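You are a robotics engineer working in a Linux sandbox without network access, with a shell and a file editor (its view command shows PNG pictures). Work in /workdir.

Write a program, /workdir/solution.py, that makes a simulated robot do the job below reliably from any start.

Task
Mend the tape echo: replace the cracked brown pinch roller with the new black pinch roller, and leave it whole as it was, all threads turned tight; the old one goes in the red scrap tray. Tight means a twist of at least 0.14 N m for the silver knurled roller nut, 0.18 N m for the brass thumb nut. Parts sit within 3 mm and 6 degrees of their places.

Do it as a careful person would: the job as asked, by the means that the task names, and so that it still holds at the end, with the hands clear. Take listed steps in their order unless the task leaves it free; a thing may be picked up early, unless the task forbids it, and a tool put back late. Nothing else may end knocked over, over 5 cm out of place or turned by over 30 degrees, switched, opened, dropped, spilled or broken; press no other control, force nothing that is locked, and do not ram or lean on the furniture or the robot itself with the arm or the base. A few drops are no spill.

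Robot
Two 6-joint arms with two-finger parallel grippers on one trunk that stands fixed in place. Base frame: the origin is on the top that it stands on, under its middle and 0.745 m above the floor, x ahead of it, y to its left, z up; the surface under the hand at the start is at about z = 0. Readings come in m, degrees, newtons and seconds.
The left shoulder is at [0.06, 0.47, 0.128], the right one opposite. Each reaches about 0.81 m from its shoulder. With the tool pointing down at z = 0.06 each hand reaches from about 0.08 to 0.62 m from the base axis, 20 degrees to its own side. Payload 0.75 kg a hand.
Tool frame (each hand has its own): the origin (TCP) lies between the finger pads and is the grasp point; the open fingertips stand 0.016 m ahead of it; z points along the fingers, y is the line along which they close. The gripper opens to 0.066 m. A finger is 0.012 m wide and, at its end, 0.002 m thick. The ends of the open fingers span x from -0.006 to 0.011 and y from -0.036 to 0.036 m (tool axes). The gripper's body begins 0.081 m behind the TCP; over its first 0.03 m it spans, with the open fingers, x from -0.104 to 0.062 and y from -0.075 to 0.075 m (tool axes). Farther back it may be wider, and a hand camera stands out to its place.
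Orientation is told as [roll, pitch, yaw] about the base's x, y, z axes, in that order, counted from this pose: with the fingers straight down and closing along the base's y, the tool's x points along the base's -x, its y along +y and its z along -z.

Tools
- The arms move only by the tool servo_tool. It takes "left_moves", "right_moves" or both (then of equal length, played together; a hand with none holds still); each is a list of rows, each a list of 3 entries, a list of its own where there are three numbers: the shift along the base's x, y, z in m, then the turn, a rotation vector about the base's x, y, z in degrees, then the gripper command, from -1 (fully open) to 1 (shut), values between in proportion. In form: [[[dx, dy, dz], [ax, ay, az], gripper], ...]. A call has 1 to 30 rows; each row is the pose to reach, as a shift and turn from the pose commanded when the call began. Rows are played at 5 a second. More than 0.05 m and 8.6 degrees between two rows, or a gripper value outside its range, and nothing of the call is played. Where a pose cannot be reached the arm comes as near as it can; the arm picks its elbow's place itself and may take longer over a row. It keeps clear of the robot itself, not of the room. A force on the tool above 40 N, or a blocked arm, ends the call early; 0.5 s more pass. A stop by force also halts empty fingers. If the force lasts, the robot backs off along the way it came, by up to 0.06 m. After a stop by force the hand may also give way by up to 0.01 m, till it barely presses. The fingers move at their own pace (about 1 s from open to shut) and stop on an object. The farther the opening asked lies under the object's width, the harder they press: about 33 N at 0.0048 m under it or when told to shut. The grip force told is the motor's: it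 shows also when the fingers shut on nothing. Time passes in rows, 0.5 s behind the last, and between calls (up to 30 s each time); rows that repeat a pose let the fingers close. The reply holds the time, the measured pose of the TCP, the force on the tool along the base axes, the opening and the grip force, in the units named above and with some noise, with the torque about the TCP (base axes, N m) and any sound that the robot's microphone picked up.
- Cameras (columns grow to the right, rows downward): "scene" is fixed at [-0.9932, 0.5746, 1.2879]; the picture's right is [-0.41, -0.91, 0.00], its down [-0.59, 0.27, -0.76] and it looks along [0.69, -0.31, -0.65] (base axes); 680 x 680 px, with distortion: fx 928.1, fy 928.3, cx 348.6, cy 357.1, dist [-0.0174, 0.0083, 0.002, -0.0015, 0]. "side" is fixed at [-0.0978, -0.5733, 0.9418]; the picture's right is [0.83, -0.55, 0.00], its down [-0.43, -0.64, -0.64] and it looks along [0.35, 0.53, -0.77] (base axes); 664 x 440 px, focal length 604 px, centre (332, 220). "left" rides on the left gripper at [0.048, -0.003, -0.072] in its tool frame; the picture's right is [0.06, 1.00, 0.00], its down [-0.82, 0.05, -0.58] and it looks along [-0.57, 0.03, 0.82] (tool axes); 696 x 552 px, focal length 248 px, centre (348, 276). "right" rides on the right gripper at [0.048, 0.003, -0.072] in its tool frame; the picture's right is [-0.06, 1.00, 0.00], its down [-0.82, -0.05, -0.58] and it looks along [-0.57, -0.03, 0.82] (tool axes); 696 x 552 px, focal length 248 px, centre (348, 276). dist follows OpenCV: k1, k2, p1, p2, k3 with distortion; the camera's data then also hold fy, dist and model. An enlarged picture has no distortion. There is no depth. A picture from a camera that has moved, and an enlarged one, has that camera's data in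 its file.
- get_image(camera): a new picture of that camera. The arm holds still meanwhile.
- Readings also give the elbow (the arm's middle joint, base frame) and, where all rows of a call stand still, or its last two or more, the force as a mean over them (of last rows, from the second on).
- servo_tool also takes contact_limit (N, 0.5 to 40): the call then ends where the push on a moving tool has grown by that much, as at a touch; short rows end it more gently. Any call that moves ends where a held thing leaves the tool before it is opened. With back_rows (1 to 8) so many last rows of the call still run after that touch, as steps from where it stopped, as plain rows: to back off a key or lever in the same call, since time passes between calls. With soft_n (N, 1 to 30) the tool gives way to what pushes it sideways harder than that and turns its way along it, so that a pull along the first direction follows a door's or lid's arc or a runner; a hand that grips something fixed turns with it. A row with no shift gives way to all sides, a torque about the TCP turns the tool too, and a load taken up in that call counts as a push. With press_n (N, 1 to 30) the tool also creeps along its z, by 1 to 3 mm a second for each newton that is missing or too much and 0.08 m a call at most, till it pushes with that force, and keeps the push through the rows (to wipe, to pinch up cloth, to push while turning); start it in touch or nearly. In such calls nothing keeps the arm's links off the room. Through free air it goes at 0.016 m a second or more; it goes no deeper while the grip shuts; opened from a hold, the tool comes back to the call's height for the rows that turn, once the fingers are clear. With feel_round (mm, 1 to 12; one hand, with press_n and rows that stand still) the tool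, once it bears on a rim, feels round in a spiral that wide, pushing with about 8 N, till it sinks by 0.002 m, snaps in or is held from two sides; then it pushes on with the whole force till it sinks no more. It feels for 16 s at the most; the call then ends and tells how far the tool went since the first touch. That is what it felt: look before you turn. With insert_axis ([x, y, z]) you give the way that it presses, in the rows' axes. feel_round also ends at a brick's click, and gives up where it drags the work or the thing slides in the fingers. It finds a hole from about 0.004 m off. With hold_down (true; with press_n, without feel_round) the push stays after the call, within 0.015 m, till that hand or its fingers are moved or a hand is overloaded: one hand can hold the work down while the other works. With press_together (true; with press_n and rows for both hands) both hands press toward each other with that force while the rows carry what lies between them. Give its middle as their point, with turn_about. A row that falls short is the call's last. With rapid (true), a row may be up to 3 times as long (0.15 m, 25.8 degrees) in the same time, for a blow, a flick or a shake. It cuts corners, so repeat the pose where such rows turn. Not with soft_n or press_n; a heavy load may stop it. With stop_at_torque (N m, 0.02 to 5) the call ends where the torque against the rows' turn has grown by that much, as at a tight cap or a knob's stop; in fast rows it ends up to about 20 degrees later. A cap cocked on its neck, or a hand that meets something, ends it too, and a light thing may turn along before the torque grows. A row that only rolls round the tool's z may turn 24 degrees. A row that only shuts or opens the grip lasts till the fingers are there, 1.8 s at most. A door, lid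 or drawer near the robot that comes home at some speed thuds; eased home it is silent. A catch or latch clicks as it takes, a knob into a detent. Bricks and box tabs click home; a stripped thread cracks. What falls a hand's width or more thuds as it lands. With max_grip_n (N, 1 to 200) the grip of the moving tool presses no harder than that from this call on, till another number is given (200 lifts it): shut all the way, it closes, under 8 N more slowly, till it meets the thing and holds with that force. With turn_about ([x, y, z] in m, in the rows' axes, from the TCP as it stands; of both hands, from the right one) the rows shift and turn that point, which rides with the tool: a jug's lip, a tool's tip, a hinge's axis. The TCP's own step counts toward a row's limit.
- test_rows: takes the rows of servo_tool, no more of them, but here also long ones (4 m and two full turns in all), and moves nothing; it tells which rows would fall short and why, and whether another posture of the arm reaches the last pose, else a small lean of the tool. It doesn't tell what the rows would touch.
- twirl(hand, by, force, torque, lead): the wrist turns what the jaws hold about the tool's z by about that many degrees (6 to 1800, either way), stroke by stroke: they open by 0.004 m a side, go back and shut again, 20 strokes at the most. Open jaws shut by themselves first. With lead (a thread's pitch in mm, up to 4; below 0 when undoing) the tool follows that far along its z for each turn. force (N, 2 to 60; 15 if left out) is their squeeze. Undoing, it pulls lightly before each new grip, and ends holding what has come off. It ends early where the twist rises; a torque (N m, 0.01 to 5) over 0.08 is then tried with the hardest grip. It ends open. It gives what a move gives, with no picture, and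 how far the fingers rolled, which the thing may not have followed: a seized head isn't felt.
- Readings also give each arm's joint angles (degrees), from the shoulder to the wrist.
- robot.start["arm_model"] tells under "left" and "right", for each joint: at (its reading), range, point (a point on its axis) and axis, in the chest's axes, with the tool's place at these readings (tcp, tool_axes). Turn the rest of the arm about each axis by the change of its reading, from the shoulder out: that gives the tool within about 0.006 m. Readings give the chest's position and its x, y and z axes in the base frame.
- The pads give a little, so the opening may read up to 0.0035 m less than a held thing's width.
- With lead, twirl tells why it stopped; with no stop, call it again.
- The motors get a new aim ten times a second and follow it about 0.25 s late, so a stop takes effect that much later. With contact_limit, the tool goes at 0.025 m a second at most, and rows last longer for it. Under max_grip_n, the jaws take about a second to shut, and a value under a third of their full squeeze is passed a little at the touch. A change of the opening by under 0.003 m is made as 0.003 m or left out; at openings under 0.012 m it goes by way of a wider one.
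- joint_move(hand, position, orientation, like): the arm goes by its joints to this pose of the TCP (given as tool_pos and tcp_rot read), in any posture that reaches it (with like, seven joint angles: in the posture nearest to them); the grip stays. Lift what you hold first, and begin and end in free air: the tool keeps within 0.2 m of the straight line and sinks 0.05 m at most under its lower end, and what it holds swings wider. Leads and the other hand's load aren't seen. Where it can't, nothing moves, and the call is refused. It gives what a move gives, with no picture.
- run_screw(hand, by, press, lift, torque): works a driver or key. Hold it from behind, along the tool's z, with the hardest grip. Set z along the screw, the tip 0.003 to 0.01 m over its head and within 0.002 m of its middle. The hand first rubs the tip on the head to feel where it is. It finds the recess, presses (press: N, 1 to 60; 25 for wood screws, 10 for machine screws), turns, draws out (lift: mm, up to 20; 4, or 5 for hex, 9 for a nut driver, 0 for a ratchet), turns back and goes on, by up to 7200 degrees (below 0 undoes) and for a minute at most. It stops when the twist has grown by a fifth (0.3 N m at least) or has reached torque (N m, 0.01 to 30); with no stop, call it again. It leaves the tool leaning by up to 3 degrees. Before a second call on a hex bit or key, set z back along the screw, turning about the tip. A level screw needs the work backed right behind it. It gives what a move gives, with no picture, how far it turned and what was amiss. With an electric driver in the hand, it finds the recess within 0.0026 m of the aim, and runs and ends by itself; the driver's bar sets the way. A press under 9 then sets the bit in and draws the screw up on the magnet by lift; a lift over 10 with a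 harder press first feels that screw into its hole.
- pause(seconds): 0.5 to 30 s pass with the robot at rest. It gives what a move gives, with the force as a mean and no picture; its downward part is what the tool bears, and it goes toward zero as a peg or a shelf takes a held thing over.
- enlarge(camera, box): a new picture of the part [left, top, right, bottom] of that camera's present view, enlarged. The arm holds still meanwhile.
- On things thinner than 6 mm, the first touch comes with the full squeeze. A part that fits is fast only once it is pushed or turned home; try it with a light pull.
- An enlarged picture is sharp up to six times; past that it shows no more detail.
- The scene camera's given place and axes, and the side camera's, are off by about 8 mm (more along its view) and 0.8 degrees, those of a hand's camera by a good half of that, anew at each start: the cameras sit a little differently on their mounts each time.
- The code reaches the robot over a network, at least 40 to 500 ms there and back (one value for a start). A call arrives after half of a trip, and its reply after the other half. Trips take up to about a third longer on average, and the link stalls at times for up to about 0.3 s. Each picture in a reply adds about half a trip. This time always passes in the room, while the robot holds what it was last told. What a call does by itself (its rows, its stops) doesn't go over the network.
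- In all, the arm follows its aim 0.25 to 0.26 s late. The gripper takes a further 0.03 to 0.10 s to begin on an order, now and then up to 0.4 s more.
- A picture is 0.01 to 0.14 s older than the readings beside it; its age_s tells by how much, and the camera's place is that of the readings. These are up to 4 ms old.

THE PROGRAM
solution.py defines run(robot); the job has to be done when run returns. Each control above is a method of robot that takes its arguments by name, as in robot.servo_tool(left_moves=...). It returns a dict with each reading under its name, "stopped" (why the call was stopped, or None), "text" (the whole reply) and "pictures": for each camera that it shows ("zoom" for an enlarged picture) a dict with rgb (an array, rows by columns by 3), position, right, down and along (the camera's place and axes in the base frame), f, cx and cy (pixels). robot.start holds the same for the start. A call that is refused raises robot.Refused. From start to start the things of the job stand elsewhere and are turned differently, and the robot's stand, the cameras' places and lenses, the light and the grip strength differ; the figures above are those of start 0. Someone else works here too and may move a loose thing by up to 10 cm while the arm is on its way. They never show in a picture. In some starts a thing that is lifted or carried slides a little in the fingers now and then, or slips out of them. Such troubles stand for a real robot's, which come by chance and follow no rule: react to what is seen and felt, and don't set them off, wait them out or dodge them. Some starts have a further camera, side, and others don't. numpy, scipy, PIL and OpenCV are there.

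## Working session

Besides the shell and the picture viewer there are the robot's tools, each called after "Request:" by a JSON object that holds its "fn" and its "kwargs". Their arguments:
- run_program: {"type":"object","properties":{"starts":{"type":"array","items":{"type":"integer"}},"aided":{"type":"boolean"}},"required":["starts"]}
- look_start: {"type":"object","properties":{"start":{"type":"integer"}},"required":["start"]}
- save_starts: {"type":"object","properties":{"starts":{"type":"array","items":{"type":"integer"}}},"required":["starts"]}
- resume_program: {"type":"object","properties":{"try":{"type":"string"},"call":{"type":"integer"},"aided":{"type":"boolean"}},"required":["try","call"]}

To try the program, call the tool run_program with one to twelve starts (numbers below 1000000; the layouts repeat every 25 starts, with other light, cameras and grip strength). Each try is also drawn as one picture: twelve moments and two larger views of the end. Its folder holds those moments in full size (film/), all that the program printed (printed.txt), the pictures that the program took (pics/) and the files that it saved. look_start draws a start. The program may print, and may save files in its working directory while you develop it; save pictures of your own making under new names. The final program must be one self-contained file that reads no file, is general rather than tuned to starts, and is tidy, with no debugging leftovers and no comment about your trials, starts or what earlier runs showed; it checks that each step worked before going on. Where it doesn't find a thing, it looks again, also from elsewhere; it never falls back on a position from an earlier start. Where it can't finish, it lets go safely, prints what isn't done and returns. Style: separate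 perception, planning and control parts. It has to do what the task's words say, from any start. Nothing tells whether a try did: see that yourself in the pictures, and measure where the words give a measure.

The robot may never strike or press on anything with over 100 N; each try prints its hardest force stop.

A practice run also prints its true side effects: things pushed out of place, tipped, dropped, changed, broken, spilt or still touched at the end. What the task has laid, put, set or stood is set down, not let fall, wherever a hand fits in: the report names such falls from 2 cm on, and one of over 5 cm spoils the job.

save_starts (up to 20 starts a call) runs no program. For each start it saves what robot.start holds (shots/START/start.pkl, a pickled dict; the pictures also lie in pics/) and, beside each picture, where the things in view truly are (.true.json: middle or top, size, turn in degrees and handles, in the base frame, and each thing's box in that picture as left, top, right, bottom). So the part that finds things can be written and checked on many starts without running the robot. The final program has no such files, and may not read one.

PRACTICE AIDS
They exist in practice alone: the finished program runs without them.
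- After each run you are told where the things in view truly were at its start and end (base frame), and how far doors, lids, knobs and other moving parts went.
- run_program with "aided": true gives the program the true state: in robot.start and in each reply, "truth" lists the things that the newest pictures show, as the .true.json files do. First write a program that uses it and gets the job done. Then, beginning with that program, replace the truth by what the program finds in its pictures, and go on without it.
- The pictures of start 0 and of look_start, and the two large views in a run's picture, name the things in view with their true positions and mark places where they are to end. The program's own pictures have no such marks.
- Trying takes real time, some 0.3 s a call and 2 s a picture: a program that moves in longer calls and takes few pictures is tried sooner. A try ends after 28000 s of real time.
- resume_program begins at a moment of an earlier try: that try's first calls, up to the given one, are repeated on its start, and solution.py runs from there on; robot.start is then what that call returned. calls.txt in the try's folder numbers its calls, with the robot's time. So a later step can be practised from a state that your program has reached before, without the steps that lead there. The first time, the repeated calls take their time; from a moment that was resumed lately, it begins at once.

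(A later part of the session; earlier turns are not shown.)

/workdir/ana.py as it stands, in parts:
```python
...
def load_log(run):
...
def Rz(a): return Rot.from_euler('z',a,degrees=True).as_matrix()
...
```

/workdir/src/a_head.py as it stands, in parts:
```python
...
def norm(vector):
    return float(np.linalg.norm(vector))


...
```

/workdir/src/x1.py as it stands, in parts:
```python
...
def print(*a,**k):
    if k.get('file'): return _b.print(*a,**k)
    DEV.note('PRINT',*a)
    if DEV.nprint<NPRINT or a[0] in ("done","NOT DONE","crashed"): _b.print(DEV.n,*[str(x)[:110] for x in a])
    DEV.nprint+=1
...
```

Request:
{"fn": "run_program", "kwargs": {"starts": [125,126,127,128,130,131,133,135,137,140,142,144], "aided": true}}

```text
start 125: the program ran to its end; ended at 1294 s after 715 calls; force stops 0; side effects: none; picture: runs/037_start125/film.png
truly, at the start (base frame, m): tape echo deck middle [0.181, -0.02, 0.069], turned -105.0 degrees; new black pinch roller middle [0.212, -0.237, 0.017], turned 105.0 degrees; green deck lid middle [0.205, -0.027, 0.109], turned -105.0 degrees; brass thumb nut middle [0.224, 0.047, 0.13], turned -105.0 degrees; brass thumb nut middle [0.185, -0.1, 0.131], turned -105.0 degrees; echo scrap top [0.178, 0.313, 0.004], turned -78.0 degrees; tape echo leaflet middle [0.473, -0.26, 0.133], turned -72.0 degrees; red scrap tray middle [0.178, 0.313, 0.015], turned -78.0 degrees; spare part board middle [0.172, -0.24, 0.009], turned -81.0 degrees
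truly, at the end (base frame, m): 
truly, parts that move: red floor lamp switch turns from -7 (shut) to 7 (open) degrees: 7 at the start, 7 to 7 on the way, 7 at the end
691 NOT DONE fit the head cover

start 126: the program ran to its end; ended at 2205 s after 1157 calls; force stops 2, the hardest at 40 N; side effects: none; picture: runs/037_start126/film.png
truly, at the start (base frame, m): tape echo deck middle [0.275, -0.13, 0.069], turned -80.0 degrees; new black pinch roller middle [0.253, -0.448, 0.017], turned -53.0 degrees; green deck lid middle [0.298, -0.126, 0.109], turned -80.0 degrees; brass thumb nut middle [0.285, -0.051, 0.13], turned -80.0 degrees; brass thumb nut middle [0.311, -0.201, 0.131], turned -80.0 degrees; echo scrap top [0.232, 0.162, 0.004], turned -75.0 degrees; red scrap tray middle [0.232, 0.162, 0.015], turned -75.0 degrees; spare part board middle [0.232, -0.421, 0.009], turned -105.0 degrees; tape echo leaflet middle [0.593, -0.345, 0.133], turned -93.0 degrees
truly, at the end (base frame, m): tape echo deck middle [0.291, -0.123, 0.069], turned -75.0 degrees; new black pinch roller middle [0.32, -0.139, 0.081], turned 46.0 degrees; white spacer collar middle [0.32, -0.14, 0.093], turned -86.0 degrees; green deck lid middle [0.313, -0.118, 0.109], turned -75.0 degrees; silver knurled roller nut middle [0.32, -0.14, 0.104], turned -77.0 degrees; black head cover middle [0.314, -0.117, 0.093], turned -75.0 degrees; brass thumb nut middle [0.294, -0.043, 0.13], turned -48.0 degrees; brass thumb nut middle [0.334, -0.19, 0.131], turned 74.0 degrees; cracked brown pinch roller middle [0.231, 0.161, 0.011], turned -110.0 degrees; echo scrap top [0.233, 0.161, 0.004], turned -75.0 degrees; yellow tour t-shirt middle [0.357, 0.486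, 0.031], its own corners (two of the hem, then the upper outer ends) [[0.368, 0.454, 0.009], [0.375, 0.48, 0.001], [0.443, 0.544, 0.001], [0.257, 0.458, 0.002]], the middle of its top edge [0.34, 0.529, 0.002], 21% lying open; spare part board middle [0.232, -0.42, 0.009], turned -105.0 degrees; tape echo leaflet middle [0.593, -0.345, 0.133], turned -93.0 degrees; red scrap tray middle [0.233, 0.161, 0.015], turned -75.0 degrees
1157 done

start 127: the program ran to its end; ended at 1362 s after 785 calls; force stops 0; side effects: echo cover is still touched; picture: runs/037_start127/film.png
truly, at the start (base frame, m): tape echo deck middle [0.206, -0.133, 0.069], turned -54.0 degrees; new black pinch roller middle [0.295, -0.347, 0.012], turned 110.0 degrees; green deck lid middle [0.226, -0.118, 0.109], turned -54.0 degrees; brass thumb nut middle [0.181, -0.057, 0.13], turned -54.0 degrees; brass thumb nut middle [0.271, -0.18, 0.131], turned -54.0 degrees; echo scrap top [0.222, 0.119, 0.004], turned -95.0 degrees; tape echo leaflet middle [0.512, -0.323, 0.133], turned -83.0 degrees; yellow tour t-shirt middle [0.357, 0.486, 0.031], its own corners (two of the hem, then the upper outer ends) [[0.368, 0.454, 0.009], [0.375, 0.48, 0.001], [0.443, 0.544, 0.001], [0.257, 0.458, 0.002]], the middle of its top edge [0.34, 0.529, 0.002], 21% lying open; spare part board middle [0.245, -0.4, 0.009], turned -90.0 degrees
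truly, at the end (base frame, m): tape echo deck middle [0.206, -0.133, 0.069], turned -54.0 degrees; new black pinch roller middle [0.24, -0.138, 0.081], turned -175.0 degrees; white spacer collar middle [0.24, -0.137, 0.093], turned -90.0 degrees; green deck lid middle [0.321, -0.598, 0.039], turned -54.0 degrees; silver knurled roller nut middle [0.24, -0.138, 0.104], turned 9.0 degrees; black head cover middle [0.308, -0.451, 0.284], turned -177.0 degrees; brass thumb nut middle [0.192, -0.217, 0.076], turned 140.0 degrees; brass thumb nut middle [0.222, -0.257, 0.076], turned -149.0 degrees; cracked brown pinch roller middle [0.224, 0.117, 0.011], turned -85.0 degrees; echo scrap top [0.223, 0.118, 0.004], turned -95.0 degrees; yellow tour t-shirt middle [0.357, 0.486, 0.031], its own corners (two of the hem, then the upper outer ends) [[0.368, 0.454, 0.009], [0.375, 0.48, 0.001], [0.443, 0.544, 0.001], [0.257, 0.458, 0.002]], the middle of its top edge [0.34, 0.529, 0.002], 21% lying open; spare part board middle [0.245, -0.4, 0.009], turned -90.0 degrees; tape echo leaflet middle [0.512, -0.323, 0.133], turned -83.0 degrees; red scrap tray middle [0.223, 0.118, 0.015], turned -95.0 degrees
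782 NOT DONE fit the head cover

start 128: the program ran to its end; ended at 622 s after 283 calls; force stops 0; side effects: none; picture: runs/037_start128/film.png
truly, at the start (base frame, m): tape echo deck middle [0.26, -0.183, 0.069], turned -112.0 degrees; new black pinch roller middle [0.196, -0.452, 0.014], turned 72.0 degrees; green deck lid middle [0.282, -0.192, 0.109], turned -112.0 degrees; brass thumb nut middle [0.311, -0.121, 0.13], turned -112.0 degrees; brass thumb nut middle [0.254, -0.263, 0.131], turned -112.0 degrees; echo scrap top [0.216, 0.141, 0.004], turned -75.0 degrees; yellow tour t-shirt middle [0.357, 0.486, 0.031], its own corners (two of the hem, then the upper outer ends) [[0.368, 0.454, 0.009], [0.375, 0.48, 0.001], [0.443, 0.544, 0.001], [0.257, 0.458, 0.002]], the middle of its top edge [0.34, 0.529, 0.002], 21% lying open; spare part board middle [0.242, -0.405, 0.009], turned -85.0 degrees; tape echo leaflet middle [0.574, -0.387, 0.133], turned -102.0 degrees
truly, at the end (base frame, m): tape echo deck middle [0.26, -0.183, 0.069], turned -112.0 degrees; new black pinch roller middle [0.196, -0.452, 0.014], turned 72.0 degrees; green deck lid middle [0.283, -0.193, 0.109], turned -112.0 degrees; brass thumb nut middle [0.181, -0.216, 0.076], turned 101.0 degrees; brass thumb nut middle [0.164, -0.262, 0.076], turned 56.0 degrees; echo scrap top [0.216, 0.141, 0.004], turned -75.0 degrees; yellow tour t-shirt middle [0.357, 0.486, 0.031], its own corners (two of the hem, then the upper outer ends) [[0.368, 0.454, 0.009], [0.375, 0.48, 0.001], [0.443, 0.544, 0.001], [0.257, 0.458, 0.002]], the middle of its top edge [0.34, 0.529, 0.002], 21% lying open; spare part board middle [0.242, -0.405, 0.009], turned -85.0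 degrees; tape echo leaflet middle [0.574, -0.387, 0.133], turned -102.0 degrees; red scrap tray middle [0.216, 0.141, 0.015], turned -75.0 degrees
281 NOT DONE take off the lid

start 130: the program ran to its end; ended at 1327 s after 672 calls; force stops 0; side effects: echo cover on the floor; picture: runs/037_start130/film.png
truly, at the start (base frame, m): tape echo deck middle [0.227, -0.108, 0.069], turned -90.0 degrees; new black pinch roller middle [0.259, -0.389, 0.017], turned -48.0 degrees; green deck lid middle [0.251, -0.107, 0.109], turned -90.0 degrees; brass thumb nut middle [0.251, -0.031, 0.13], turned -90.0 degrees; brass thumb nut middle [0.252, -0.183, 0.131], turned -90.0 degrees; echo scrap top [0.211, 0.135, 0.004], turned -116.0 degrees; yellow tour t-shirt middle [0.357, 0.486, 0.031], its own corners (two of the hem, then the upper outer ends) [[0.368, 0.454, 0.009], [0.375, 0.48, 0.001], [0.443, 0.544, 0.001], [0.257, 0.458, 0.002]], the middle of its top edge [0.34, 0.529, 0.002], 21% lying open; spare part board middle [0.244, -0.351, 0.009], turned -116.0 degrees; tape echo leaflet middle [0.523, -0.36, 0.133], turned -83.0 degrees
truly, at the end (base frame, m): tape echo deck middle [0.227, -0.108, 0.069], turned -90.0 degrees; new black pinch roller middle [0.251, -0.132, 0.081], turned -7.0 degrees; white spacer collar middle [0.251, -0.132, 0.093], turned -82.0 degrees; green deck lid middle [0.263, -0.589, 0.039], turned -89.0 degrees; silver knurled roller nut middle [0.252, -0.131, 0.104], turned -31.0 degrees; black head cover middle [-0.489, 0.609, -0.722], turned 67.0 degrees; brass thumb nut middle [0.172, -0.169, 0.076], turned 115.0 degrees; brass thumb nut middle [0.168, -0.218, 0.076], turned 120.0 degrees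; cracked brown pinch roller middle [0.208, 0.135, 0.011], turned -92.0 degrees; echo scrap top [0.211, 0.135, 0.004], turned -116.0 degrees; yellow tour t-shirt middle [0.357, 0.486, 0.031], its own corners (two of the hem, then the upper outer ends) [[0.368, 0.454, 0.009], [0.375, 0.48, 0.001], [0.443, 0.544, 0.001], [0.257, 0.458, 0.002]], the middle of its top edge [0.34, 0.529, 0.002], 21% lying open; spare part board middle [0.244, -0.35, 0.009], turned -116.0 degrees; tape echo leaflet middle [0.523, -0.36, 0.133], turned -83.0 degrees; red scrap tray middle [0.211, 0.135, 0.015], turned -116.0 degrees
671 NOT DONE fit the head cover

start 131: the program ran to its end; ended at 1936 s after 1088 calls; force stops 0; side effects: none; picture: runs/037_start131/film.png
truly, at the start (base frame, m): tape echo deck middle [0.205, -0.172, 0.069], turned -67.0 degrees; new black pinch roller middle [0.21, -0.451, 0.015], turned 107.0 degrees; green deck lid middle [0.227, -0.163, 0.109], turned -67.0 degrees; brass thumb nut middle [0.197, -0.093, 0.13], turned -67.0 degrees; brass thumb nut middle [0.256, -0.233, 0.131], turned -67.0 degrees; echo scrap top [0.245, 0.169, 0.004], turned -101.0 degrees; yellow tour t-shirt middle [0.357, 0.486, 0.031], its own corners (two of the hem, then the upper outer ends) [[0.368, 0.454, 0.009], [0.375, 0.48, 0.001], [0.443, 0.544, 0.001], [0.257, 0.458, 0.002]], the middle of its top edge [0.34, 0.529, 0.002], 21% lying open; tape echo leaflet middle [0.539, -0.386, 0.133], turned -93.0 degrees; spare part board middle [0.244, -0.403, 0.009], turned -92.0 degrees; red scrap tray middle [0.245, 0.169, 0.015], turned -101.0 degrees
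truly, at the end (base frame, m): tape echo deck middle [0.205, -0.172, 0.069], turned -67.0 degrees; new black pinch roller middle [0.236, -0.185, 0.081], turned 141.0 degrees; green deck lid middle [0.227, -0.161, 0.109], turned -67.0 degrees; black head cover middle [0.227, -0.163, 0.093], turned -67.0 degrees; brass thumb nut middle [0.197, -0.093, 0.131], turned -115.0 degrees; brass thumb nut middle [0.256, -0.233, 0.131], turned 122.0 degrees; cracked brown pinch roller middle [0.25, 0.17, 0.011], turned -96.0 degrees; echo scrap top [0.25, 0.171, 0.004], turned -101.0 degrees; yellow tour t-shirt middle [0.357, 0.486, 0.031], its own corners (two of the hem, then the upper outer ends) [[0.368, 0.454, 0.009], [0.375, 0.48, 0.001], [0.443, 0.544, 0.001], [0.257, 0.458, 0.002]], the middle of its top edge [0.34, 0.529, 0.002], 21% lying open; spare part board middle [0.244, -0.403, 0.009], turned -92.0 degrees; tape echo leaflet middle [0.539, -0.386, 0.133], turned -93.0 degrees; red scrap tray middle [0.25, 0.171, 0.015], turned -101.0 degrees
1088 done

start 133: the program ran to its end; ended at 1645 s after 770 calls; force stops 0; side effects: none; picture: runs/037_start133/film.png
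truly, at the start (base frame, m): tape echo deck middle [0.203, -0.131, 0.069], turned -67.0 degrees; new black pinch roller middle [0.196, -0.348, 0.013], turned 43.0 degrees; green deck lid middle [0.225, -0.122, 0.109], turned -67.0 degrees; brass thumb nut middle [0.196, -0.052, 0.13], turned -67.0 degrees; brass thumb nut middle [0.255, -0.192, 0.131], turned -67.0 degrees; echo scrap top [0.213, 0.156, 0.004], turned -80.0 degrees; yellow tour t-shirt middle [0.357, 0.486, 0.031], its own corners (two of the hem, then the upper outer ends) [[0.368, 0.454, 0.009], [0.375, 0.48, 0.001], [0.443, 0.544, 0.001], [0.257, 0.458, 0.002]], the middle of its top edge [0.34, 0.529, 0.002], 21% lying open; spare part board middle [0.248, -0.392, 0.009], turned -91.0 degrees; tape echo leaflet middle [0.573, -0.33, 0.133], turned -92.0 degrees
truly, at the end (base frame, m): tape echo deck middle [0.203, -0.131, 0.069], turned -67.0 degrees; new black pinch roller middle [0.235, -0.144, 0.081], turned -54.0 degrees; white spacer collar middle [0.235, -0.144, 0.093], turned -79.0 degrees; green deck lid middle [0.316, -0.529, 0.039], turned 2.0 degrees; silver knurled roller nut middle [0.235, -0.144, 0.104], turned -107.0 degrees; black head cover middle [0.319, -0.098, 0.024], turned -67.0 degrees; brass thumb nut middle [0.171, -0.21, 0.076], turned -40.0 degrees; brass thumb nut middle [0.189, -0.256, 0.076], turned -30.0 degrees; cracked brown pinch roller middle [0.214, 0.156, 0.011], turned -105.0 degrees; echo scrap top [0.214, 0.155, 0.004], turned -80.0 degrees; yellow tour t-shirt middle [0.357, 0.486, 0.031], its own corners (two of the hem, then the upper outer ends) [[0.368, 0.454, 0.009], [0.375, 0.48, 0.001], [0.443, 0.544, 0.001], [0.257, 0.458, 0.002]], the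 middle of its top edge [0.34, 0.529, 0.002], 21% lying open; spare part board middle [0.249, -0.392, 0.009], turned -92.0 degrees; tape echo leaflet middle [0.573, -0.33, 0.133], turned -92.0 degrees; red scrap tray middle [0.214, 0.155, 0.015], turned -80.0 degrees
769 NOT DONE fit the head cover

start 135: the program ran to its end; ended at 1249 s after 668 calls; force stops 0; side effects: echo cover is still touched; picture: runs/037_start135/film.png
truly, at the start (base frame, m): tape echo deck middle [0.324, -0.221, 0.069], turned -110.0 degrees; new black pinch roller middle [0.243, -0.501, 0.015], turned 119.0 degrees; green deck lid middle [0.347, -0.229, 0.109], turned -110.0 degrees; brass thumb nut middle [0.373, -0.158, 0.13], turned -110.0 degrees; brass thumb nut middle [0.32, -0.3, 0.131], turned -110.0 degrees; echo scrap top [0.23, 0.077, 0.004], turned -105.0 degrees; yellow tour t-shirt middle [0.357, 0.436, 0.031], its own corners (two of the hem, then the upper outer ends) [[0.368, 0.404, 0.009], [0.375, 0.43, 0.001], [0.443, 0.494, 0.001], [0.257, 0.408, 0.002]], the middle of its top edge [0.34, 0.479, 0.002], 21% lying open; spare part board middle [0.245, -0.449, 0.009], turned -75.0 degrees; tape echo leaflet middle [0.571, -0.393, 0.133], turned -89.0 degrees
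truly, at the end (base frame, m): tape echo deck middle [0.324, -0.221, 0.069], turned -110.0 degrees; new black pinch roller middle [0.338, -0.252, 0.081], turned -173.0 degrees; white spacer collar middle [0.339, -0.251, 0.093], turned -82.0 degrees; green deck lid middle [0.146, -0.15, 0.039], turned -110.0 degrees; silver knurled roller nut middle [0.339, -0.251, 0.104], turned -74.0 degrees; black head cover middle [0.296, -0.459, 0.285], turned 178.0 degrees; brass thumb nut middle [0.246, -0.254, 0.076], turned 106.0 degrees; brass thumb nut middle [0.232, -0.297, 0.076], turned 114.0 degrees; cracked brown pinch roller middle [0.242, 0.081, 0.011], turned -120.0 degrees; echo scrap top [0.231, 0.077, 0.004], turned -105.0 degrees; yellow tour t-shirt middle [0.357, 0.436, 0.031], its own corners (two of the hem, then the upper outer ends) [[0.368, 0.404, 0.009], [0.375, 0.43, 0.001], [0.443, 0.494, 0.001], [0.257, 0.408, 0.002]], the middle of its top edge [0.34, 0.479, 0.002], 21% lying open; spare part board middle [0.245, -0.449, 0.009], turned -75.0 degrees; tape echo leaflet middle [0.571, -0.393, 0.133], turned -89.0 degrees
666 NOT DONE fit the head cover

start 137: the program ran to its end; ended at 982 s after 514 calls; force stops 4, the hardest at 41 N; side effects: none; picture: runs/037_start137/film.png
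truly, at the start (base frame, m): tape echo deck middle [0.21, -0.06, 0.069], turned -104.0 degrees; new black pinch roller middle [0.228, -0.376, 0.014], turned 113.0 degrees; green deck lid middle [0.234, -0.066, 0.109], turned -104.0 degrees; brass thumb nut middle [0.252, 0.008, 0.13], turned -104.0 degrees; brass thumb nut middle [0.216, -0.14, 0.131], turned -104.0 degrees; echo scrap top [0.277, 0.208, 0.004], turned -67.0 degrees; red scrap tray middle [0.277, 0.208, 0.015], turned -67.0 degrees; spare part board middle [0.26, -0.328, 0.009], turned -65.0 degrees; tape echo leaflet middle [0.527, -0.374, 0.133], turned -78.0 degrees
truly, at the end (base frame, m): tape echo deck middle [0.21, -0.06, 0.069], turned -104.0 degrees; new black pinch roller middle [0.206, -0.344, 0.016], turned -80.0 degrees; white spacer collar middle [0.279, -0.048, 0.075], turned -105.0 degrees; green deck lid middle [0.329, -0.558, 0.039], turned -104.0 degrees; silver knurled roller nut middle [0.255, -0.148, 0.076], turned 93.0 degrees; black head cover middle [0.364, -0.088, 0.023], turned -104.0 degrees; brass thumb nut middle [0.137, -0.104, 0.076], turned 115.0 degrees; brass thumb nut middle [0.126, -0.152, 0.076], turned 171.0 degrees; cracked brown pinch roller middle [0.28, 0.207, 0.011], turned -83.0 degrees; echo scrap top [0.278, 0.207, 0.004], turned -67.0 degrees; yellow tour t-shirt middle [0.357, 0.536, 0.031], its own corners (two of the hem, then the upper outer ends) [[0.368, 0.504, 0.009], [0.375, 0.53, 0.001], [0.443, 0.594, 0.001], [0.257, 0.508, 0.002]], the middle of its top edge [0.34, 0.579, 0.002], 21% lying open; tape echo leaflet middle [0.524, -0.375, 0.133], turned -77.0 degrees; spare part board middle [0.26, -0.328, 0.009], turned -65.0 degrees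; red scrap tray middle [0.278, 0.207, 0.015], turned -67.0 degrees
truly, parts that move: fret press ram slides from 0 (shut) to 40 (open) mm: -0 at the start, -0 to -0 on the way, -0 at the end; fret press lever turns from 0 (shut) to 60 (open) degrees: -0 at the start, -0 to -0 on the way, -0 at the end
511 NOT DONE fit the new roller

start 140: the program ran to its end; ended at 1177 s after 674 calls; force stops 0; side effects: none; picture: runs/037_start140/film.png
truly, at the start (base frame, m): tape echo deck middle [0.253, -0.074, 0.069], turned -73.0 degrees; new black pinch roller middle [0.241, -0.305, 0.017], turned 38.0 degrees; green deck lid middle [0.276, -0.067, 0.109], turned -73.0 degrees; brass thumb nut middle [0.254, 0.006, 0.13], turned -73.0 degrees; brass thumb nut middle [0.299, -0.14, 0.131], turned -73.0 degrees; echo scrap top [0.24, 0.202, 0.004], turned -86.0 degrees; red scrap tray middle [0.24, 0.202, 0.015], turned -86.0 degrees; spare part board middle [0.196, -0.323, 0.009], turned -100.0 degrees; tape echo leaflet middle [0.573, -0.359, 0.133], turned -98.0 degrees
truly, at the end (base frame, m): tape echo deck middle [0.253, -0.074, 0.069], turned -73.0 degrees; new black pinch roller middle [0.284, -0.09, 0.081], turned 63.0 degrees; white spacer collar middle [0.283, -0.09, 0.093], turned 1.0 degrees; green deck lid middle [0.327, -0.455, 0.039], turned -118.0 degrees; silver knurled roller nut middle [0.284, -0.09, 0.104], turned 6.0 degrees; black head cover middle [0.146, -0.17, 0.024], turned -67.0 degrees; brass thumb nut middle [0.213, -0.15, 0.076], turned 135.0 degrees; brass thumb nut middle [0.229, -0.197, 0.076], turned -157.0 degrees; cracked brown pinch roller middle [0.24, 0.202, 0.011], turned -97.0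 degrees; echo scrap top [0.24, 0.201, 0.004], turned -86.0 degrees; yellow tour t-shirt middle [0.356, 0.536, 0.031], its own corners (two of the hem, then the upper outer ends) [[0.368, 0.504, 0.009], [0.375, 0.53, 0.001], [0.443, 0.594, 0.001], [0.257, 0.509, 0.002]], the middle of its top edge [0.34, 0.58, 0.002], 21% lying open; spare part board middle [0.195, -0.324, 0.009], turned -100.0 degrees; tape echo leaflet middle [0.573, -0.359, 0.133], turned -98.0 degrees; red scrap tray middle [0.24, 0.201, 0.015], turned -86.0 degrees
672 NOT DONE fit the head cover

start 142: the program ran to its end; ended at 1563 s after 790 calls; force stops 0; side effects: none; picture: runs/037_start142/film.png
truly, at the start (base frame, m): tape echo deck middle [0.187, -0.173, 0.069], turned -87.0 degrees; new black pinch roller middle [0.291, -0.396, 0.013], turned 93.0 degrees; green deck lid middle [0.211, -0.172, 0.109], turned -87.0 degrees; brass thumb nut middle [0.207, -0.096, 0.13], turned -87.0 degrees; brass thumb nut middle [0.216, -0.248, 0.131], turned -87.0 degrees; echo scrap top [0.269, 0.164, 0.004], turned -113.0 degrees; tape echo leaflet middle [0.517, -0.305, 0.133], turned -83.0 degrees; yellow tour t-shirt middle [0.357, 0.486, 0.031], its own corners (two of the hem, then the upper outer ends) [[0.368, 0.454, 0.009], [0.375, 0.48, 0.001], [0.443, 0.544, 0.001], [0.257, 0.458, 0.002]], the middle of its top edge [0.34, 0.529, 0.002], 21% lying open; spare part board middle [0.236, -0.387, 0.009], turned -84.0 degrees; red scrap tray middle [0.269, 0.164, 0.015], turned -113.0 degrees
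truly, at the end (base frame, m): tape echo deck middle [0.188, -0.173, 0.069], turned -87.0 degrees; new black pinch roller middle [0.213, -0.196, 0.081], turned 141.0 degrees; white spacer collar middle [0.212, -0.196, 0.093], turned -74.0 degrees; green deck lid middle [0.261, -0.597, 0.039], turned -87.0 degrees; silver knurled roller nut middle [0.213, -0.196, 0.104], turned -165.0 degrees; black head cover middle [0.327, -0.146, 0.023], turned -106.0 degrees; brass thumb nut middle [0.13, -0.236, 0.076], turned -101.0 degrees; brass thumb nut middle [0.133, -0.284, 0.076], turned -38.0 degrees; cracked brown pinch roller middle [0.269, 0.164, 0.011], turned 95.0 degrees; echo scrap top [0.27, 0.164, 0.004], turned -113.0 degrees; yellow tour t-shirt middle [0.357, 0.486, 0.031], its own corners (two of the hem, then the upper outer ends) [[0.368, 0.454, 0.009], [0.375, 0.48, 0.001], [0.443, 0.544, 0.001], [0.257, 0.458, 0.002]], the middle of its top edge [0.34, 0.529, 0.002], 21% lying open; spare part board middle [0.236, -0.387, 0.009], turned -84.0 degrees; tape echo leaflet middle [0.517, -0.305, 0.133], turned -83.0 degrees; red scrap tray middle [0.27, 0.164, 0.015], turned -113.0 degrees
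787 NOT DONE fit the head cover

start 144: the program ran to its end; ended at 1735 s after 972 calls; force stops 0; side effects: none; picture: runs/037_start144/film.png
truly, at the start (base frame, m): tape echo deck middle [0.258, -0.09, 0.069], turned -91.0 degrees; new black pinch roller middle [0.223, -0.323, 0.014], turned 50.0 degrees; green deck lid middle [0.282, -0.091, 0.109], turned -91.0 degrees; brass thumb nut middle [0.283, -0.015, 0.13], turned -91.0 degrees; brass thumb nut middle [0.281, -0.167, 0.131], turned -91.0 degrees; echo scrap top [0.261, 0.199, 0.004], turned -115.0 degrees; red scrap tray middle [0.261, 0.199, 0.015], turned -115.0 degrees; spare part board middle [0.243, -0.368, 0.009], turned -66.0 degrees; tape echo leaflet middle [0.527, -0.391, 0.133], turned -77.0 degrees
truly, at the end (base frame, m): tape echo deck middle [0.258, -0.09, 0.069], turned -91.0 degrees; new black pinch roller middle [0.282, -0.115, 0.081], turned 102.0 degrees; white spacer collar middle [0.281, -0.115, 0.093], turned -80.0 degrees; green deck lid middle [0.283, -0.09, 0.109], turned -91.0 degrees; silver knurled roller nut middle [0.282, -0.115, 0.104], turned -41.0 degrees; brass thumb nut middle [0.283, -0.015, 0.131], turned -50.0 degrees; brass thumb nut middle [0.281, -0.167, 0.131], turned -48.0 degrees; cracked brown pinch roller middle [0.26, 0.2, 0.011], turned -77.0 degrees; echo scrap top [0.261, 0.199, 0.004], turned -115.0 degrees; yellow tour t-shirt middle [0.356, 0.536, 0.031], its own corners (two of the hem, then the upper outer ends) [[0.368, 0.504, 0.009], [0.375, 0.53, 0.001], [0.443, 0.594, 0.001], [0.257, 0.509, 0.002]], the middle of its top edge [0.34, 0.58, 0.002], 21% lying open; spare part board middle [0.243, -0.369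, 0.009], turned -66.0 degrees; tape echo leaflet middle [0.527, -0.391, 0.133], turned -77.0 degrees; red scrap tray middle [0.261, 0.199, 0.015], turned -115.0 degrees
972 done
```

```bash
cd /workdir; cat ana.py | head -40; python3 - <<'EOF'
from ana import *
for n,name,kw,r in load_log('runs/037_start133'):
    if r.get('truth') and n>500:
        print(n,name,r['truth'][:3]); break
EOF
for d in runs/037_*; do echo "== $d"; grep -E "DROP|PRINT (Setback|NOT)" $d/trace.txt | sed -E 's/ +/ /g; s/PRINT Setback: //' | grep -v "slipped out" | awk '{ $2=""; print }' | cut -c1-80 | tr '\n' '|' | cut -c1-1500; echo; done
```

```text
import pickle, glob, json, os, re, numpy as np, cv2
from scipy.spatial.transform import Rotation as Rot
np.set_printoptions(precision=4,suppress=True,linewidth=170)
R0=np.diag([-1.,1,-1])
def rot_of(rpy): return Rot.from_euler('xyz',rpy,degrees=True).as_matrix()@R0
def load_log(run):
    out=[];f=open(run+'/log.pkl','rb')
    while True:
        try: out.append(pickle.load(f))
        except EOFError: break
    files=sorted(glob.glob(run+'/pics/*.png'),key=lambda x:int(os.path.basename(x).split('_')[0]))
    files=[x for x in files if not os.path.basename(x).startswith('000')]
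    k=max(0,len(files)-sum(len(r['pictures']) for n,name,kw,r in out if name!='start'))
    for n,name,kw,r in out:
        for c,p in r['pictures'].items():
            if name=='start': p['file']=f'{run}/pics/000_{c}.png'
            else:
                p['file']=files[k] if k<len(files) else None;k+=1
    return out
def rgb(p): return cv2.imread(p['file'])[:,:,::-1].copy()
def T_of(R,p):
    T=np.eye(4);T[:3,:3]=R;T[:3,3]=p;return T
def cam_T(p):
    R=np.array([p['right'],p['down'],p['along']]).T
    u,_,v=np.linalg.svd(R);return T_of(u@v,p['position'])
def tool_T(r,s='right'): return T_of(rot_of(r[s+'_tcp_rot']),r[s+'_tool_pos'])
def Rz(a): return Rot.from_euler('z',a,degrees=True).as_matrix()
def thing(r,name): return [t for t in r['truth'] if t['name']==name]
def app(T,P): return np.asarray(P)@T[:3,:3].T+T[:3,3]
def proj(p,T,P):
    Q=(np.asarray(P)-T[:3,3])@T[:3,:3]
    return Q[...,:2]/Q[...,2:]*p['f']+[p['cx'],p['cy']]
def rv(R): return Rot.from_matrix(R[:3,:3]).as_rotvec(degrees=True)
def axes_of(st,q,side='right'):
    am=st['arm_model'][side];chest=np.array(st['chest position']);T=np.eye(4);pts=[];ax=[]
    for j in (0,1,3,4,5,6):
        a=np.array(am['axis'][j]);a/=np.linalg.norm(a);c=np.array(am['point'][j])+chest
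        pts.append(app(T,c));ax.append(T[:3,:3]@a)
        R=Rot.from_rotvec(a*np.radians(q[j]-am['at'][j])).as_matrix();T=T@T_of(R,c-R@c)
    return np.array(pts),np.array(ax)
501 servo_tool [{'name': 'tape echo deck', 'centre': [0.203, -0.131, 0.069], 'size': [0.27, 0.17, 0.137], 'yaw': -67.0, 'tilt': 0, 'foot_top_z': [0.0, 0.137]}, {'name': 'new black pinch roller', 'centre': [0.203, -0.344, 0.014], 'size': [0.032, 0.03, 0.014], 'yaw': 38.0, 'tilt': 31, 'foot_top_z': [0.0, 0.029]}, {'name': 'white spacer collar', 'centre': [0.292, -0.174, 0.075], 'size': [0.022, 0.021, 0.01], 'yaw': -98.0, 'tilt': 0, 'foot_top_z': [0.07, 0.08]}]
== runs/037_start125
150  DROP right brass thumb nut (-74.5 -105.5 159.2 y-171 l0.7)|157  the right hand has no way to take the right brass thumb nut|162  the right hand has no way to take the right brass thumb nut|213  DROP lid (23.0 -46.8 161.2 y-0 l0.3)|259  DROP head cover (-0.2 0.3 92.6 y-0 l0.1)|364  DROP spacer (40.2 27.7 128.6 y-0 l0.1)|406  DROP old roller (-10.9 22.5 160.5 y-0 l3.2)|624  DROP head cover (134.4 -144.1 101.8 y45 l0.2)|655  something is in the way of the head cover|664  something is in the way of the head cover|673  something is in the way of the head cover|682  something is in the way of the head cover|691  something is in the way of the head cover|691  PRINT NOT DONE fit the head cover|

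== runs/037_start126
160  DROP right brass thumb nut (-46.3 -94.9 159.6 y-88 l0.9)|207  DROP lid (0.3 0.7 114.5 y-0 l0.1)|255  DROP head cover (-0.3 0.8 115.9 y-0 l0.4)|344  DROP silver roller nut (2.6 -29.6 153.0 y-17 l0.2)|365  stopped in row 7 (right hand): the force on the tool passed its limit at 40|378  stopped in row 7 (right hand): the held thing left the tool; the commanded |394  stopped in row 7 (right hand): the force on the tool passed its limit at 40|440  DROP spacer (-0.5 -23.9 120.1 y0 l0.2)|606  DROP silver roller nut (40.8 -72.6 90.0 y22 l0.2)|709  the head cover is not where it was|726  DROP head cover (-9.9 -261.4 34.0 y-6 l0.3)|856  the lid is not where it was|875  DROP lid (-215.9 -24.7 79.8 y-5 l0.2)|883  the lid is not where it was|894  the lid is not where it was|965  DROP right brass thumb nut (-86.8 -108.1 114.9 y31 l0.6)|1065  DROP left brass thumb nut (-84.9 -57.5 90.4 y8 l0.1)|

== runs/037_start127
100  DROP left brass thumb nut (-0.1 75.6 158.4 y1 l0.7)|183  DROP right brass thumb nut (-0.5 -77.4 159.6 y1 l1.0)|210  the right hand has no way to take the right brass thumb nut|259  DROP lid (1.0 0.7 114.0 y0 l0.2)|308  DROP head cover (1.3 1.2 102.6 y0 l0.5)|391  DROP silver roller nut (6.0 -13.3 129.8 y-29 l1.5)|547  DROP spacer (38.7 -75.2 111.0 y20 l0.7)|595  DROP silver roller nut (38.7 28.2 129.3 y-0 l0.2)|699  DROP head cover (-185.3 -45.4 119.7 y-0 l0.1)|712  the head cover is not where it was|738  the fingers did not close on the head cover|752  the fingers did not close on the head cover|766  the fingers did not close on the head cover|782  the fingers did not close on the head cover|782  PRINT NOT DONE fit the head cover|

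== runs/037_start128
150  DROP right brass thumb nut (-48.0 -93.8 160.2 y-91 l0.6)|194  DROP lid (0.1 -0.4 136.0 y-0 l0.2)|218  the fingers did not close on the lid|241  the fingers did not close on the lid|255  the fingers did not close on the lid|269  the fingers did not close on the lid|281  the fingers did not close on the lid|281  PRINT NOT DONE take off the lid|

== runs/037_start130
144  DROP right brass thumb nut (-48.9 -95.9 159.8 y-86 l0.5)|187  DROP lid (-1.0 -0.1 102.5 y0 l0.2)|237  DROP head cover (-53.3 -14.0 132.2 y0 l0.2)|568  DROP head cover (-186.7 -51.6 97.6 y-0 l0.2)|586  the right hand has no way to take the head cover|600  the right hand has no way to take the head cover|635  the right hand has no way to take the head cover|652  the right hand has no way to take the head cover|671  the right hand has no way to take the head cover|671  PRINT NOT DONE fit the head cover|

== runs/037_start131
106  DROP left brass thumb nut (-1.5 71.8 171.3 y-11 l1.5)|195  DROP right brass thumb nut (-28.4 -86.4 159.5 y-53 l0.6)|239  DROP lid (58.0 18.9 167.9 y-1 l5.1)|259  the lid is not where it was|307  DROP head cover (0.4 -1.0 126.9 y0 l0.4)|392  DROP silver roller nut (-0.3 -24.1 153.7 y0 l0.6)|596  DROP spacer (42.6 31.5 128.8 y5 l0.5)|653  DROP silver roller nut (38.6 -73.7 160.7 y22 l0.6)|761  DROP head cover (36.0 -235.0 33.7 y-20 l0.4)|838  DROP lid (152.8 60.8 93.4 y0 l8.4)|901  DROP right brass thumb nut (-80.6 -106.3 159.9 y41 l0.7)|1003  DROP left brass thumb nut (-84.9 -58.7 90.3 y4 l0.2)|

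== runs/037_start133
94  DROP left brass thumb nut (-36.8 21.2 168.1 y-87 l1.7)|172  DROP right brass thumb nut (-36.3 -89.4 160.1 y-64 l0.3)|218  DROP lid (-1.0 -1.1 103.4 y0 l0.1)|263  DROP head cover (48.3 -2.7 130.0 y0 l0.2)|354  DROP silver roller nut (3.3 -30.3 150.1 y-17 l0.5)|424  DROP old roller (-0.6 -24.5 117.6 y0 l0.1)|498  DROP new roller (-110.3 -199.3 69.3 y0 l24.3)|581  DROP spacer (42.7 -73.6 89.4 y20 l0.2)|629  DROP silver roller nut (-45.3 -75.9 131.9 y15 l0.2)|737  DROP head cover (148.6 -13.9 71.8 y0 l0.2)|753  the right hand has no way to take the head cover|757  the right hand has no way to take the head cover|761  the right hand has no way to take the head cover|765  the right hand has no way to take the head cover|769  the right hand has no way to take the head cover|769  PRINT NOT DONE fit the head cover|

== runs/037_start135
154  DROP right brass thumb nut (-1.0 -76.0 159.2 y1 l1.0)|202  DROP lid (-54.0 0.7 158.7 y-0 l0.3)|250  DROP head cover (0.1 1.0 137.5 y-0 l0.2)|415  the new roller is not where it was|497  DROP silver roller nut (40.2 28.7 85.2 y-4 l0.1)|592  DROP head cover (123.7 -225.1 102.1 y-0 l0.2)|610  the fingers did not close on the head cover|629  the fingers did not close on the head cover|641  the fingers did not close on the head cover|653  the fingers did not close on the head cover|666  the fingers did not close on the head cover|666  PRINT NOT DONE fit the head cover|

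== runs/037_start137
183  DROP lid (-0.8 -1.0 145.6 y-0 l0.4)|229  DROP head cover (52.8 1.8 130.2 y-0 l0.1)|354  DROP old roller (0.6 -24.1 160.1 y0 l0.1)|422  DROP new roller (68.1 -301.5 54.3 y2 l30.1)|472  the right hand has no way to take the new roller|481  stopped in row 22 (right hand): the force on the tool passed its limit at 4|491  stopped in row 21 (right hand): the force on the tool passed its limit at 4|501  stopped in row 21 (right hand): the force on the tool passed its limit at 4|511  stopped in row 22 (right hand): the force on the tool passed its limit at 4|511  PRINT NOT DONE fit the new roller|

== runs/037_start140
180  DROP lid (-8.0 -51.9 157.2 y-6 l0.4)|228  DROP head cover (0.7 0.3 132.2 y-0 l0.2)|359  DROP old roller (-0.5 -24.9 106.8 y0 l0.3)|628  DROP head cover (-186.4 -59.6 118.1 y1 l0.1)|635  the right hand has no way to take the head cover|643  the right hand has no way to take the head cover|663  the fingers met something at the head cover|664  the right hand has no way to take the head cover|672  the right hand has no way to take the head cover|672  PRINT NOT DONE fit the head cover|

== runs/037_start142
99  DROP left brass thumb nut (-36.8 21.4 170.4 y-94 l2.5)|180  DROP right brass thumb nut (-18.1 -83.9 160.3 y-34 l1.3)|227  DROP lid (-0.5 -1.1 136.6 y0 l0.4)|274  DROP head cover (1.0 1.6 101.3 y-0 l0.4)|359  DROP silver roller nut (4.1 -30.3 154.6 y-23 l1.4)|407  DROP spacer (1.3 -23.0 129.6 y-0 l0.2)|458  DROP old roller (-9.7 22.3 161.8 y-0 l0.5)|526  the new roller is not where it was|712  DROP head cover (121.0 3.4 93.8 y-0 l0.8)|751  the fingers did not close on the head cover|753  the right hand has no way to take the head cover|759  the right hand has no way to take the head cover|786  the fingers met something at the head cover|787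  the right hand has no way to take the head cover|787  PRINT NOT DONE fit the head cover|

== runs/037_start144
184  DROP lid (-2.4 0.9 138.1 y0 l3.5)|231  DROP head cover (16.3 -50.4 160.9 y4 l0.2)|366  DROP old roller (-0.9 -25.5 107.2 y0 l0.4)|445  DROP new roller (-50.6 -230.4 77.1 y-12 l30.2)|500  DROP spacer (42.2 30.4 130.3 y85 l0.6)|558  DROP silver roller nut (41.6 -73.4 126.1 y33 l0.5)|673  DROP head cover (61.8 -231.1 32.6 y20 l0.1)|725  DROP lid (-191.7 -72.2 126.1 y-1 l0.1)|774  DROP right brass thumb nut (-85.7 -112.8 158.3 y68 l0.8)|886  DROP left brass thumb nut (-81.7 -58.0 122.3 y7 l1.1)|
```

```bash
cd /workdir && cat > t97.py <<'EOF'
from ana import *
import sys
KEY={'lid':'green deck lid','head cover':'black head cover','silver roller nut':'silver knurled roller nut','spacer':'white spacer collar','old roller':'cracked brown pinch roller','new roller':'new black pinch roller','left brass thumb nut':'brass thumb nut','right brass thumb nut':'brass thumb nut'}
rows=[]
for run in sorted(glob.glob('runs/%s_*'%sys.argv[1])):
    L=load_log(run); tr=open(run+'/trace.txt').read().splitlines()
    for i,l in enumerate(tr):
        m=re.match(r'(\d+) \d+s +DROP (.*?) \((\S+) (\S+) (\S+)',l)
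        if not m: continue
        n=int(m[1]); name=m[2]; at=np.array([float(m[k]) for k in (3,4,5)])
        deck=None; best=None
        for k,nm,kw,r in L:
            for t in r.get('truth') or []:
                if t['name']=='tape echo deck': deck=t
            if k>n+2 and r['pictures'] and r.get('truth'):
                c=[t for t in r['truth'] if t['name']==KEY[name]]
                if c and deck:
                    R=Rz(deck['yaw']+90); o=np.array(deck['centre'])+R@[0.024,0,-0.069]
                    c=[((np.array(t['centre'])-o)@R*1000,t) for t in c]
                    best=min(c,key=lambda x:np.linalg.norm((x[0]-at)[:2])); break
        rest=[]
        for x in tr[i+1:]:
            if '=====' in x: break
            if 'PRINT Setback' in x or 'NOT DONE' in x: rest.append(x)
        if best:
            p,t=best
            rows.append((name,'%s@%d from %s -> %s tilt %s z %s yaw %d | %d setb %s'%(run[-3:],n,np.round(at).astype(int).tolist(),np.round(p).astype(int).tolist(),t['tilt'],t['foot_top_z'],wrapd(t['yaw']-deck['yaw']) if (wrapd:=lambda a:(a+180)%360-180) else 0,len(rest)-1,'FAIL' if rest and 'NOT DONE' in rest[-1] else '')))
last=None
for name,s in sorted(rows,key=lambda x:KEY[x[0]]):
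    if KEY[name]!=last: print('##',KEY[name]); last=KEY[name]
    print(s)
EOF
python3 t97.py 037 | sed 's/, /,/g'
```

```text
## black head cover
125@259 from [0,0,93] -> [1,-1,93] tilt 0 z [0.07,0.116] yaw 0 | 0 setb 
125@624 from [134,-144,102] -> [97,-225,29] tilt 165 z [0.0,0.057] yaw 10 | 6 setb FAIL
126@255 from [0,1,116] -> [0,1,94] tilt 0 z [0.071,0.117] yaw -1 | 0 setb 
126@726 from [-10,-261,34] -> [-12,-261,23] tilt 0 z [0.0,0.046] yaw -5 | 0 setb 
127@308 from [1,1,103] -> [1,0,93] tilt 0 z [0.07,0.116] yaw 0 | 0 setb 
127@699 from [-185,-45,120] -> [-291,-7,24] tilt 90 z [0.0,0.048] yaw 35 | 6 setb FAIL
130@237 from [-53,-14,132] -> [0,0,94] tilt 0 z [0.071,0.117] yaw 0 | 0 setb 
130@568 from [-187,-52,98] -> [-740,717,-722] tilt 0 z [-0.745,-0.699] yaw 157 | 6 setb FAIL
131@307 from [0,-1,127] -> [-1,0,94] tilt 0 z [0.071,0.117] yaw 0 | 0 setb 
131@761 from [36,-235,34] -> [32,-236,23] tilt 0 z [0.0,0.046] yaw -20 | 0 setb 
133@263 from [48,-3,130] -> [0,2,97] tilt 4 z [0.071,0.123] yaw 0 | 0 setb 
133@737 from [149,-14,72] -> [96,-15,24] tilt 90 z [0.0,0.048] yaw 0 | 6 setb FAIL
135@250 from [0,1,138] -> [1,6,97] tilt 4 z [0.07,0.123] yaw 2 | 0 setb 
135@592 from [124,-225,102] -> [64,-224,24] tilt 90 z [0.0,0.048] yaw 11 | 6 setb FAIL
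137@229 from [53,2,130] -> [5,-7,99] tilt 9 z [0.07,0.129] yaw 3 | 0 setb 
140@228 from [1,0,132] -> [1,0,94] tilt 0 z [0.071,0.117] yaw 0 | 0 setb 
140@628 from [-186,-60,118] -> [-154,-61,24] tilt 90 z [0.0,0.048] yaw 6 | 6 setb FAIL
142@274 from [1,2,101] -> [1,0,94] tilt 0 z [0.071,0.117] yaw 0 | 0 setb 
142@712 from [121,3,94] -> [116,20,23] tilt 0 z [0.0,0.046] yaw -19 | 6 setb FAIL
144@231 from [16,-50,161] -> [1,-6,97] tilt 4 z [0.07,0.123] yaw 0 | 0 setb 
144@673 from [62,-231,33] -> [58,-233,23] tilt 0 z [0.0,0.046] yaw 21 | 0 setb 
## brass thumb nut
125@150 from [-74,-106,159] -> [-67,-105,76] tilt 0 z [0.07,0.081] yaw -68 | 2 setb 
126@160 from [-46,-95,160] -> [-41,-89,131] tilt 0 z [0.125,0.136] yaw 0 | 0 setb 
126@965 from [-87,-108,115] -> [-87,-107,76] tilt 0 z [0.07,0.081] yaw 2 | 0 setb 
126@1065 from [-85,-58,90] -> [-84,-57,76] tilt 0 z [0.07,0.081] yaw -152 | 0 setb 
127@100 from [0,76,158] -> [0,76,136] tilt 0 z [0.131,0.142] yaw 78 | 0 setb 
127@183 from [0,-77,160] -> [-9,-106,76] tilt 180 z [0.07,0.081] yaw 161 | 1 setb 
128@150 from [-48,-94,160] -> [-38,-121,76] tilt 180 z [0.07,0.081] yaw -177 | 0 setb 
130@144 from [-49,-96,160] -> [-44,-118,76] tilt 180 z [0.07,0.081] yaw -149 | 0 setb 
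131@106 from [-2,72,171] -> [0,76,136] tilt 0 z [0.131,0.142] yaw 52 | 0 setb 
131@195 from [-28,-86,160] -> [-20,-83,131] tilt 0 z [0.125,0.136] yaw 36 | 0 setb 
131@901 from [-81,-106,160] -> [-87,-109,76] tilt 0 z [0.07,0.081] yaw 40 | 0 setb 
131@1003 from [-85,-59,90] -> [-86,-59,76] tilt 0 z [0.07,0.081] yaw 129 | 0 setb 
133@94 from [-37,21,168] -> [-29,31,131] tilt 0 z [0.125,0.136] yaw -19 | 0 setb 
133@172 from [-36,-89,160] -> [-28,-89,131] tilt 0 z [0.125,0.136] yaw 25 | 0 setb 
135@154 from [-1,-76,159] -> [-1,-76,136] tilt 0 z [0.131,0.142] yaw 57 | 0 setb 
142@99 from [-37,21,170] -> [-32,28,131] tilt 0 z [0.125,0.136] yaw -14 | 0 setb 
142@180 from [-18,-84,160] -> [-10,-85,136] tilt 30 z [0.125,0.148] yaw 35 | 0 setb 
144@774 from [-86,-113,158] -> [-87,-111,76] tilt 0 z [0.07,0.081] yaw -91 | 0 setb 
144@886 from [-82,-58,122] -> [-82,-59,76] tilt 0 z [0.07,0.081] yaw -155 | 0 setb 
## cracked brown pinch roller
125@406 from [-11,22,160] -> [1,-23,81] tilt 0 z [0.074,0.088] yaw 31 | 0 setb 
133@424 from [-1,-24,118] -> [-1,-24,81] tilt 0 z [0.074,0.088] yaw 0 | 0 setb 
137@354 from [1,-24,160] -> [0,-24,81] tilt 0 z [0.074,0.088] yaw 0 | 0 setb 
140@359 from [0,-25,107] -> [0,-24,81] tilt 0 z [0.074,0.088] yaw 0 | 0 setb 
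142@458 from [-10,22,162] -> [-9,-59,81] tilt 164 z [0.068,0.094] yaw 144 | 0 setb 
144@366 from [-1,-26,107] -> [-1,-25,81] tilt 0 z [0.074,0.088] yaw -1 | 0 setb 
## green deck lid
125@213 from [23,-47,161] -> [1,-1,109] tilt 0 z [0.07,0.147] yaw 1 | 0 setb 
126@207 from [0,1,114] -> [-1,0,109] tilt 0 z [0.07,0.147] yaw -1 | 0 setb 
126@875 from [-216,-25,80] -> [-215,-18,39] tilt 0 z [0.0,0.077] yaw -5 | 2 setb 
127@259 from [1,1,114] -> [0,1,109] tilt 0 z [0.07,0.147] yaw 0 | 0 setb 
128@194 from [0,0,136] -> [1,-1,109] tilt 0 z [0.07,0.147] yaw 0 | 6 setb FAIL
130@187 from [-1,0,102] -> [0,0,109] tilt 0 z [0.07,0.147] yaw 1 | 0 setb 
131@239 from [58,19,168] -> [-3,-1,123] tilt 19 z [0.07,0.176] yaw 0 | 1 setb 
131@838 from [153,61,93] -> [148,53,39] tilt 0 z [0.0,0.077] yaw 3 | 0 setb 
133@218 from [-1,-1,103] -> [0,0,109] tilt 0 z [0.07,0.147] yaw 0 | 0 setb 
135@202 from [-54,1,159] -> [0,0,109] tilt 0 z [0.07,0.147] yaw 0 | 0 setb 
137@183 from [-1,-1,146] -> [0,0,109] tilt 0 z [0.07,0.147] yaw 0 | 0 setb 
140@180 from [-8,-52,157] -> [0,1,109] tilt 0 z [0.07,0.147] yaw 0 | 0 setb 
142@227 from [0,-1,137] -> [1,-1,109] tilt 0 z [0.07,0.147] yaw 1 | 0 setb 
144@184 from [-2,1,138] -> [-1,0,109] tilt 0 z [0.07,0.147] yaw 1 | 0 setb 
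144@725 from [-192,-72,126] -> [-195,-74,39] tilt 0 z [0.0,0.077] yaw -3 | 0 setb 
## new black pinch roller
133@498 from [-110,-199,69] -> [-107,-196,14] tilt 31 z [0.0,0.029] yaw 105 | 0 setb 
137@422 from [68,-302,54] -> [41,-277,16] tilt 90 z [-0.006,0.038] yaw 24 | 6 setb FAIL
144@445 from [-51,-230,77] -> [-47,-243,17] tilt 0 z [0.01,0.024] yaw 170 | 0 setb 
## silver knurled roller nut
126@344 from [3,-30,153] -> [-1,-23,110] tilt 0 z [0.104,0.115] yaw 80 | 3 setb 
126@606 from [41,-73,90] -> [41,-71,76] tilt 0 z [0.07,0.081] yaw -142 | 0 setb 
127@391 from [6,-13,130] -> [94,43,6] tilt 0 z [0.0,0.011] yaw -125 | 0 setb 
127@595 from [39,28,129] -> [39,29,76] tilt 0 z [0.07,0.081] yaw -127 | 0 setb 
131@392 from [0,-24,154] -> [-1,-24,110] tilt 0 z [0.104,0.115] yaw 74 | 0 setb 
131@653 from [39,-74,161] -> [37,-74,76] tilt 0 z [0.07,0.081] yaw 147 | 0 setb 
133@354 from [3,-30,150] -> [-23,-79,76] tilt 0 z [0.07,0.081] yaw 141 | 0 setb 
133@629 from [-45,-76,132] -> [-45,-76,76] tilt 0 z [0.07,0.081] yaw 127 | 0 setb 
135@497 from [40,29,85] -> [41,29,76] tilt 0 z [0.07,0.081] yaw -166 | 0 setb 
142@359 from [4,-30,155] -> [13,-66,76] tilt 180 z [0.07,0.081] yaw 163 | 0 setb 
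144@558 from [42,-73,126] -> [41,-75,76] tilt 0 z [0.07,0.081] yaw -131 | 0 setb 
## white spacer collar
125@364 from [40,28,129] -> [27,2,75] tilt 180 z [0.07,0.08] yaw 89 | 0 setb 
126@440 from [0,-24,120] -> [0,-24,93] tilt 0 z [0.088,0.098] yaw -1 | 0 setb 
127@547 from [39,-75,111] -> [41,-73,75] tilt 0 z [0.07,0.08] yaw -37 | 0 setb 
131@596 from [43,32,129] -> [39,34,75] tilt 0 z [0.07,0.08] yaw -54 | 0 setb 
133@581 from [43,-74,89] -> [40,-74,75] tilt 0 z [0.07,0.08] yaw -27 | 0 setb 
142@407 from [1,-23,130] -> [1,-24,93] tilt 0 z [0.088,0.098] yaw 7 | 0 setb 
144@500 from [42,30,130] -> [42,29,75] tilt 0 z [0.07,0.08] yaw 24 | 0 setb 
```

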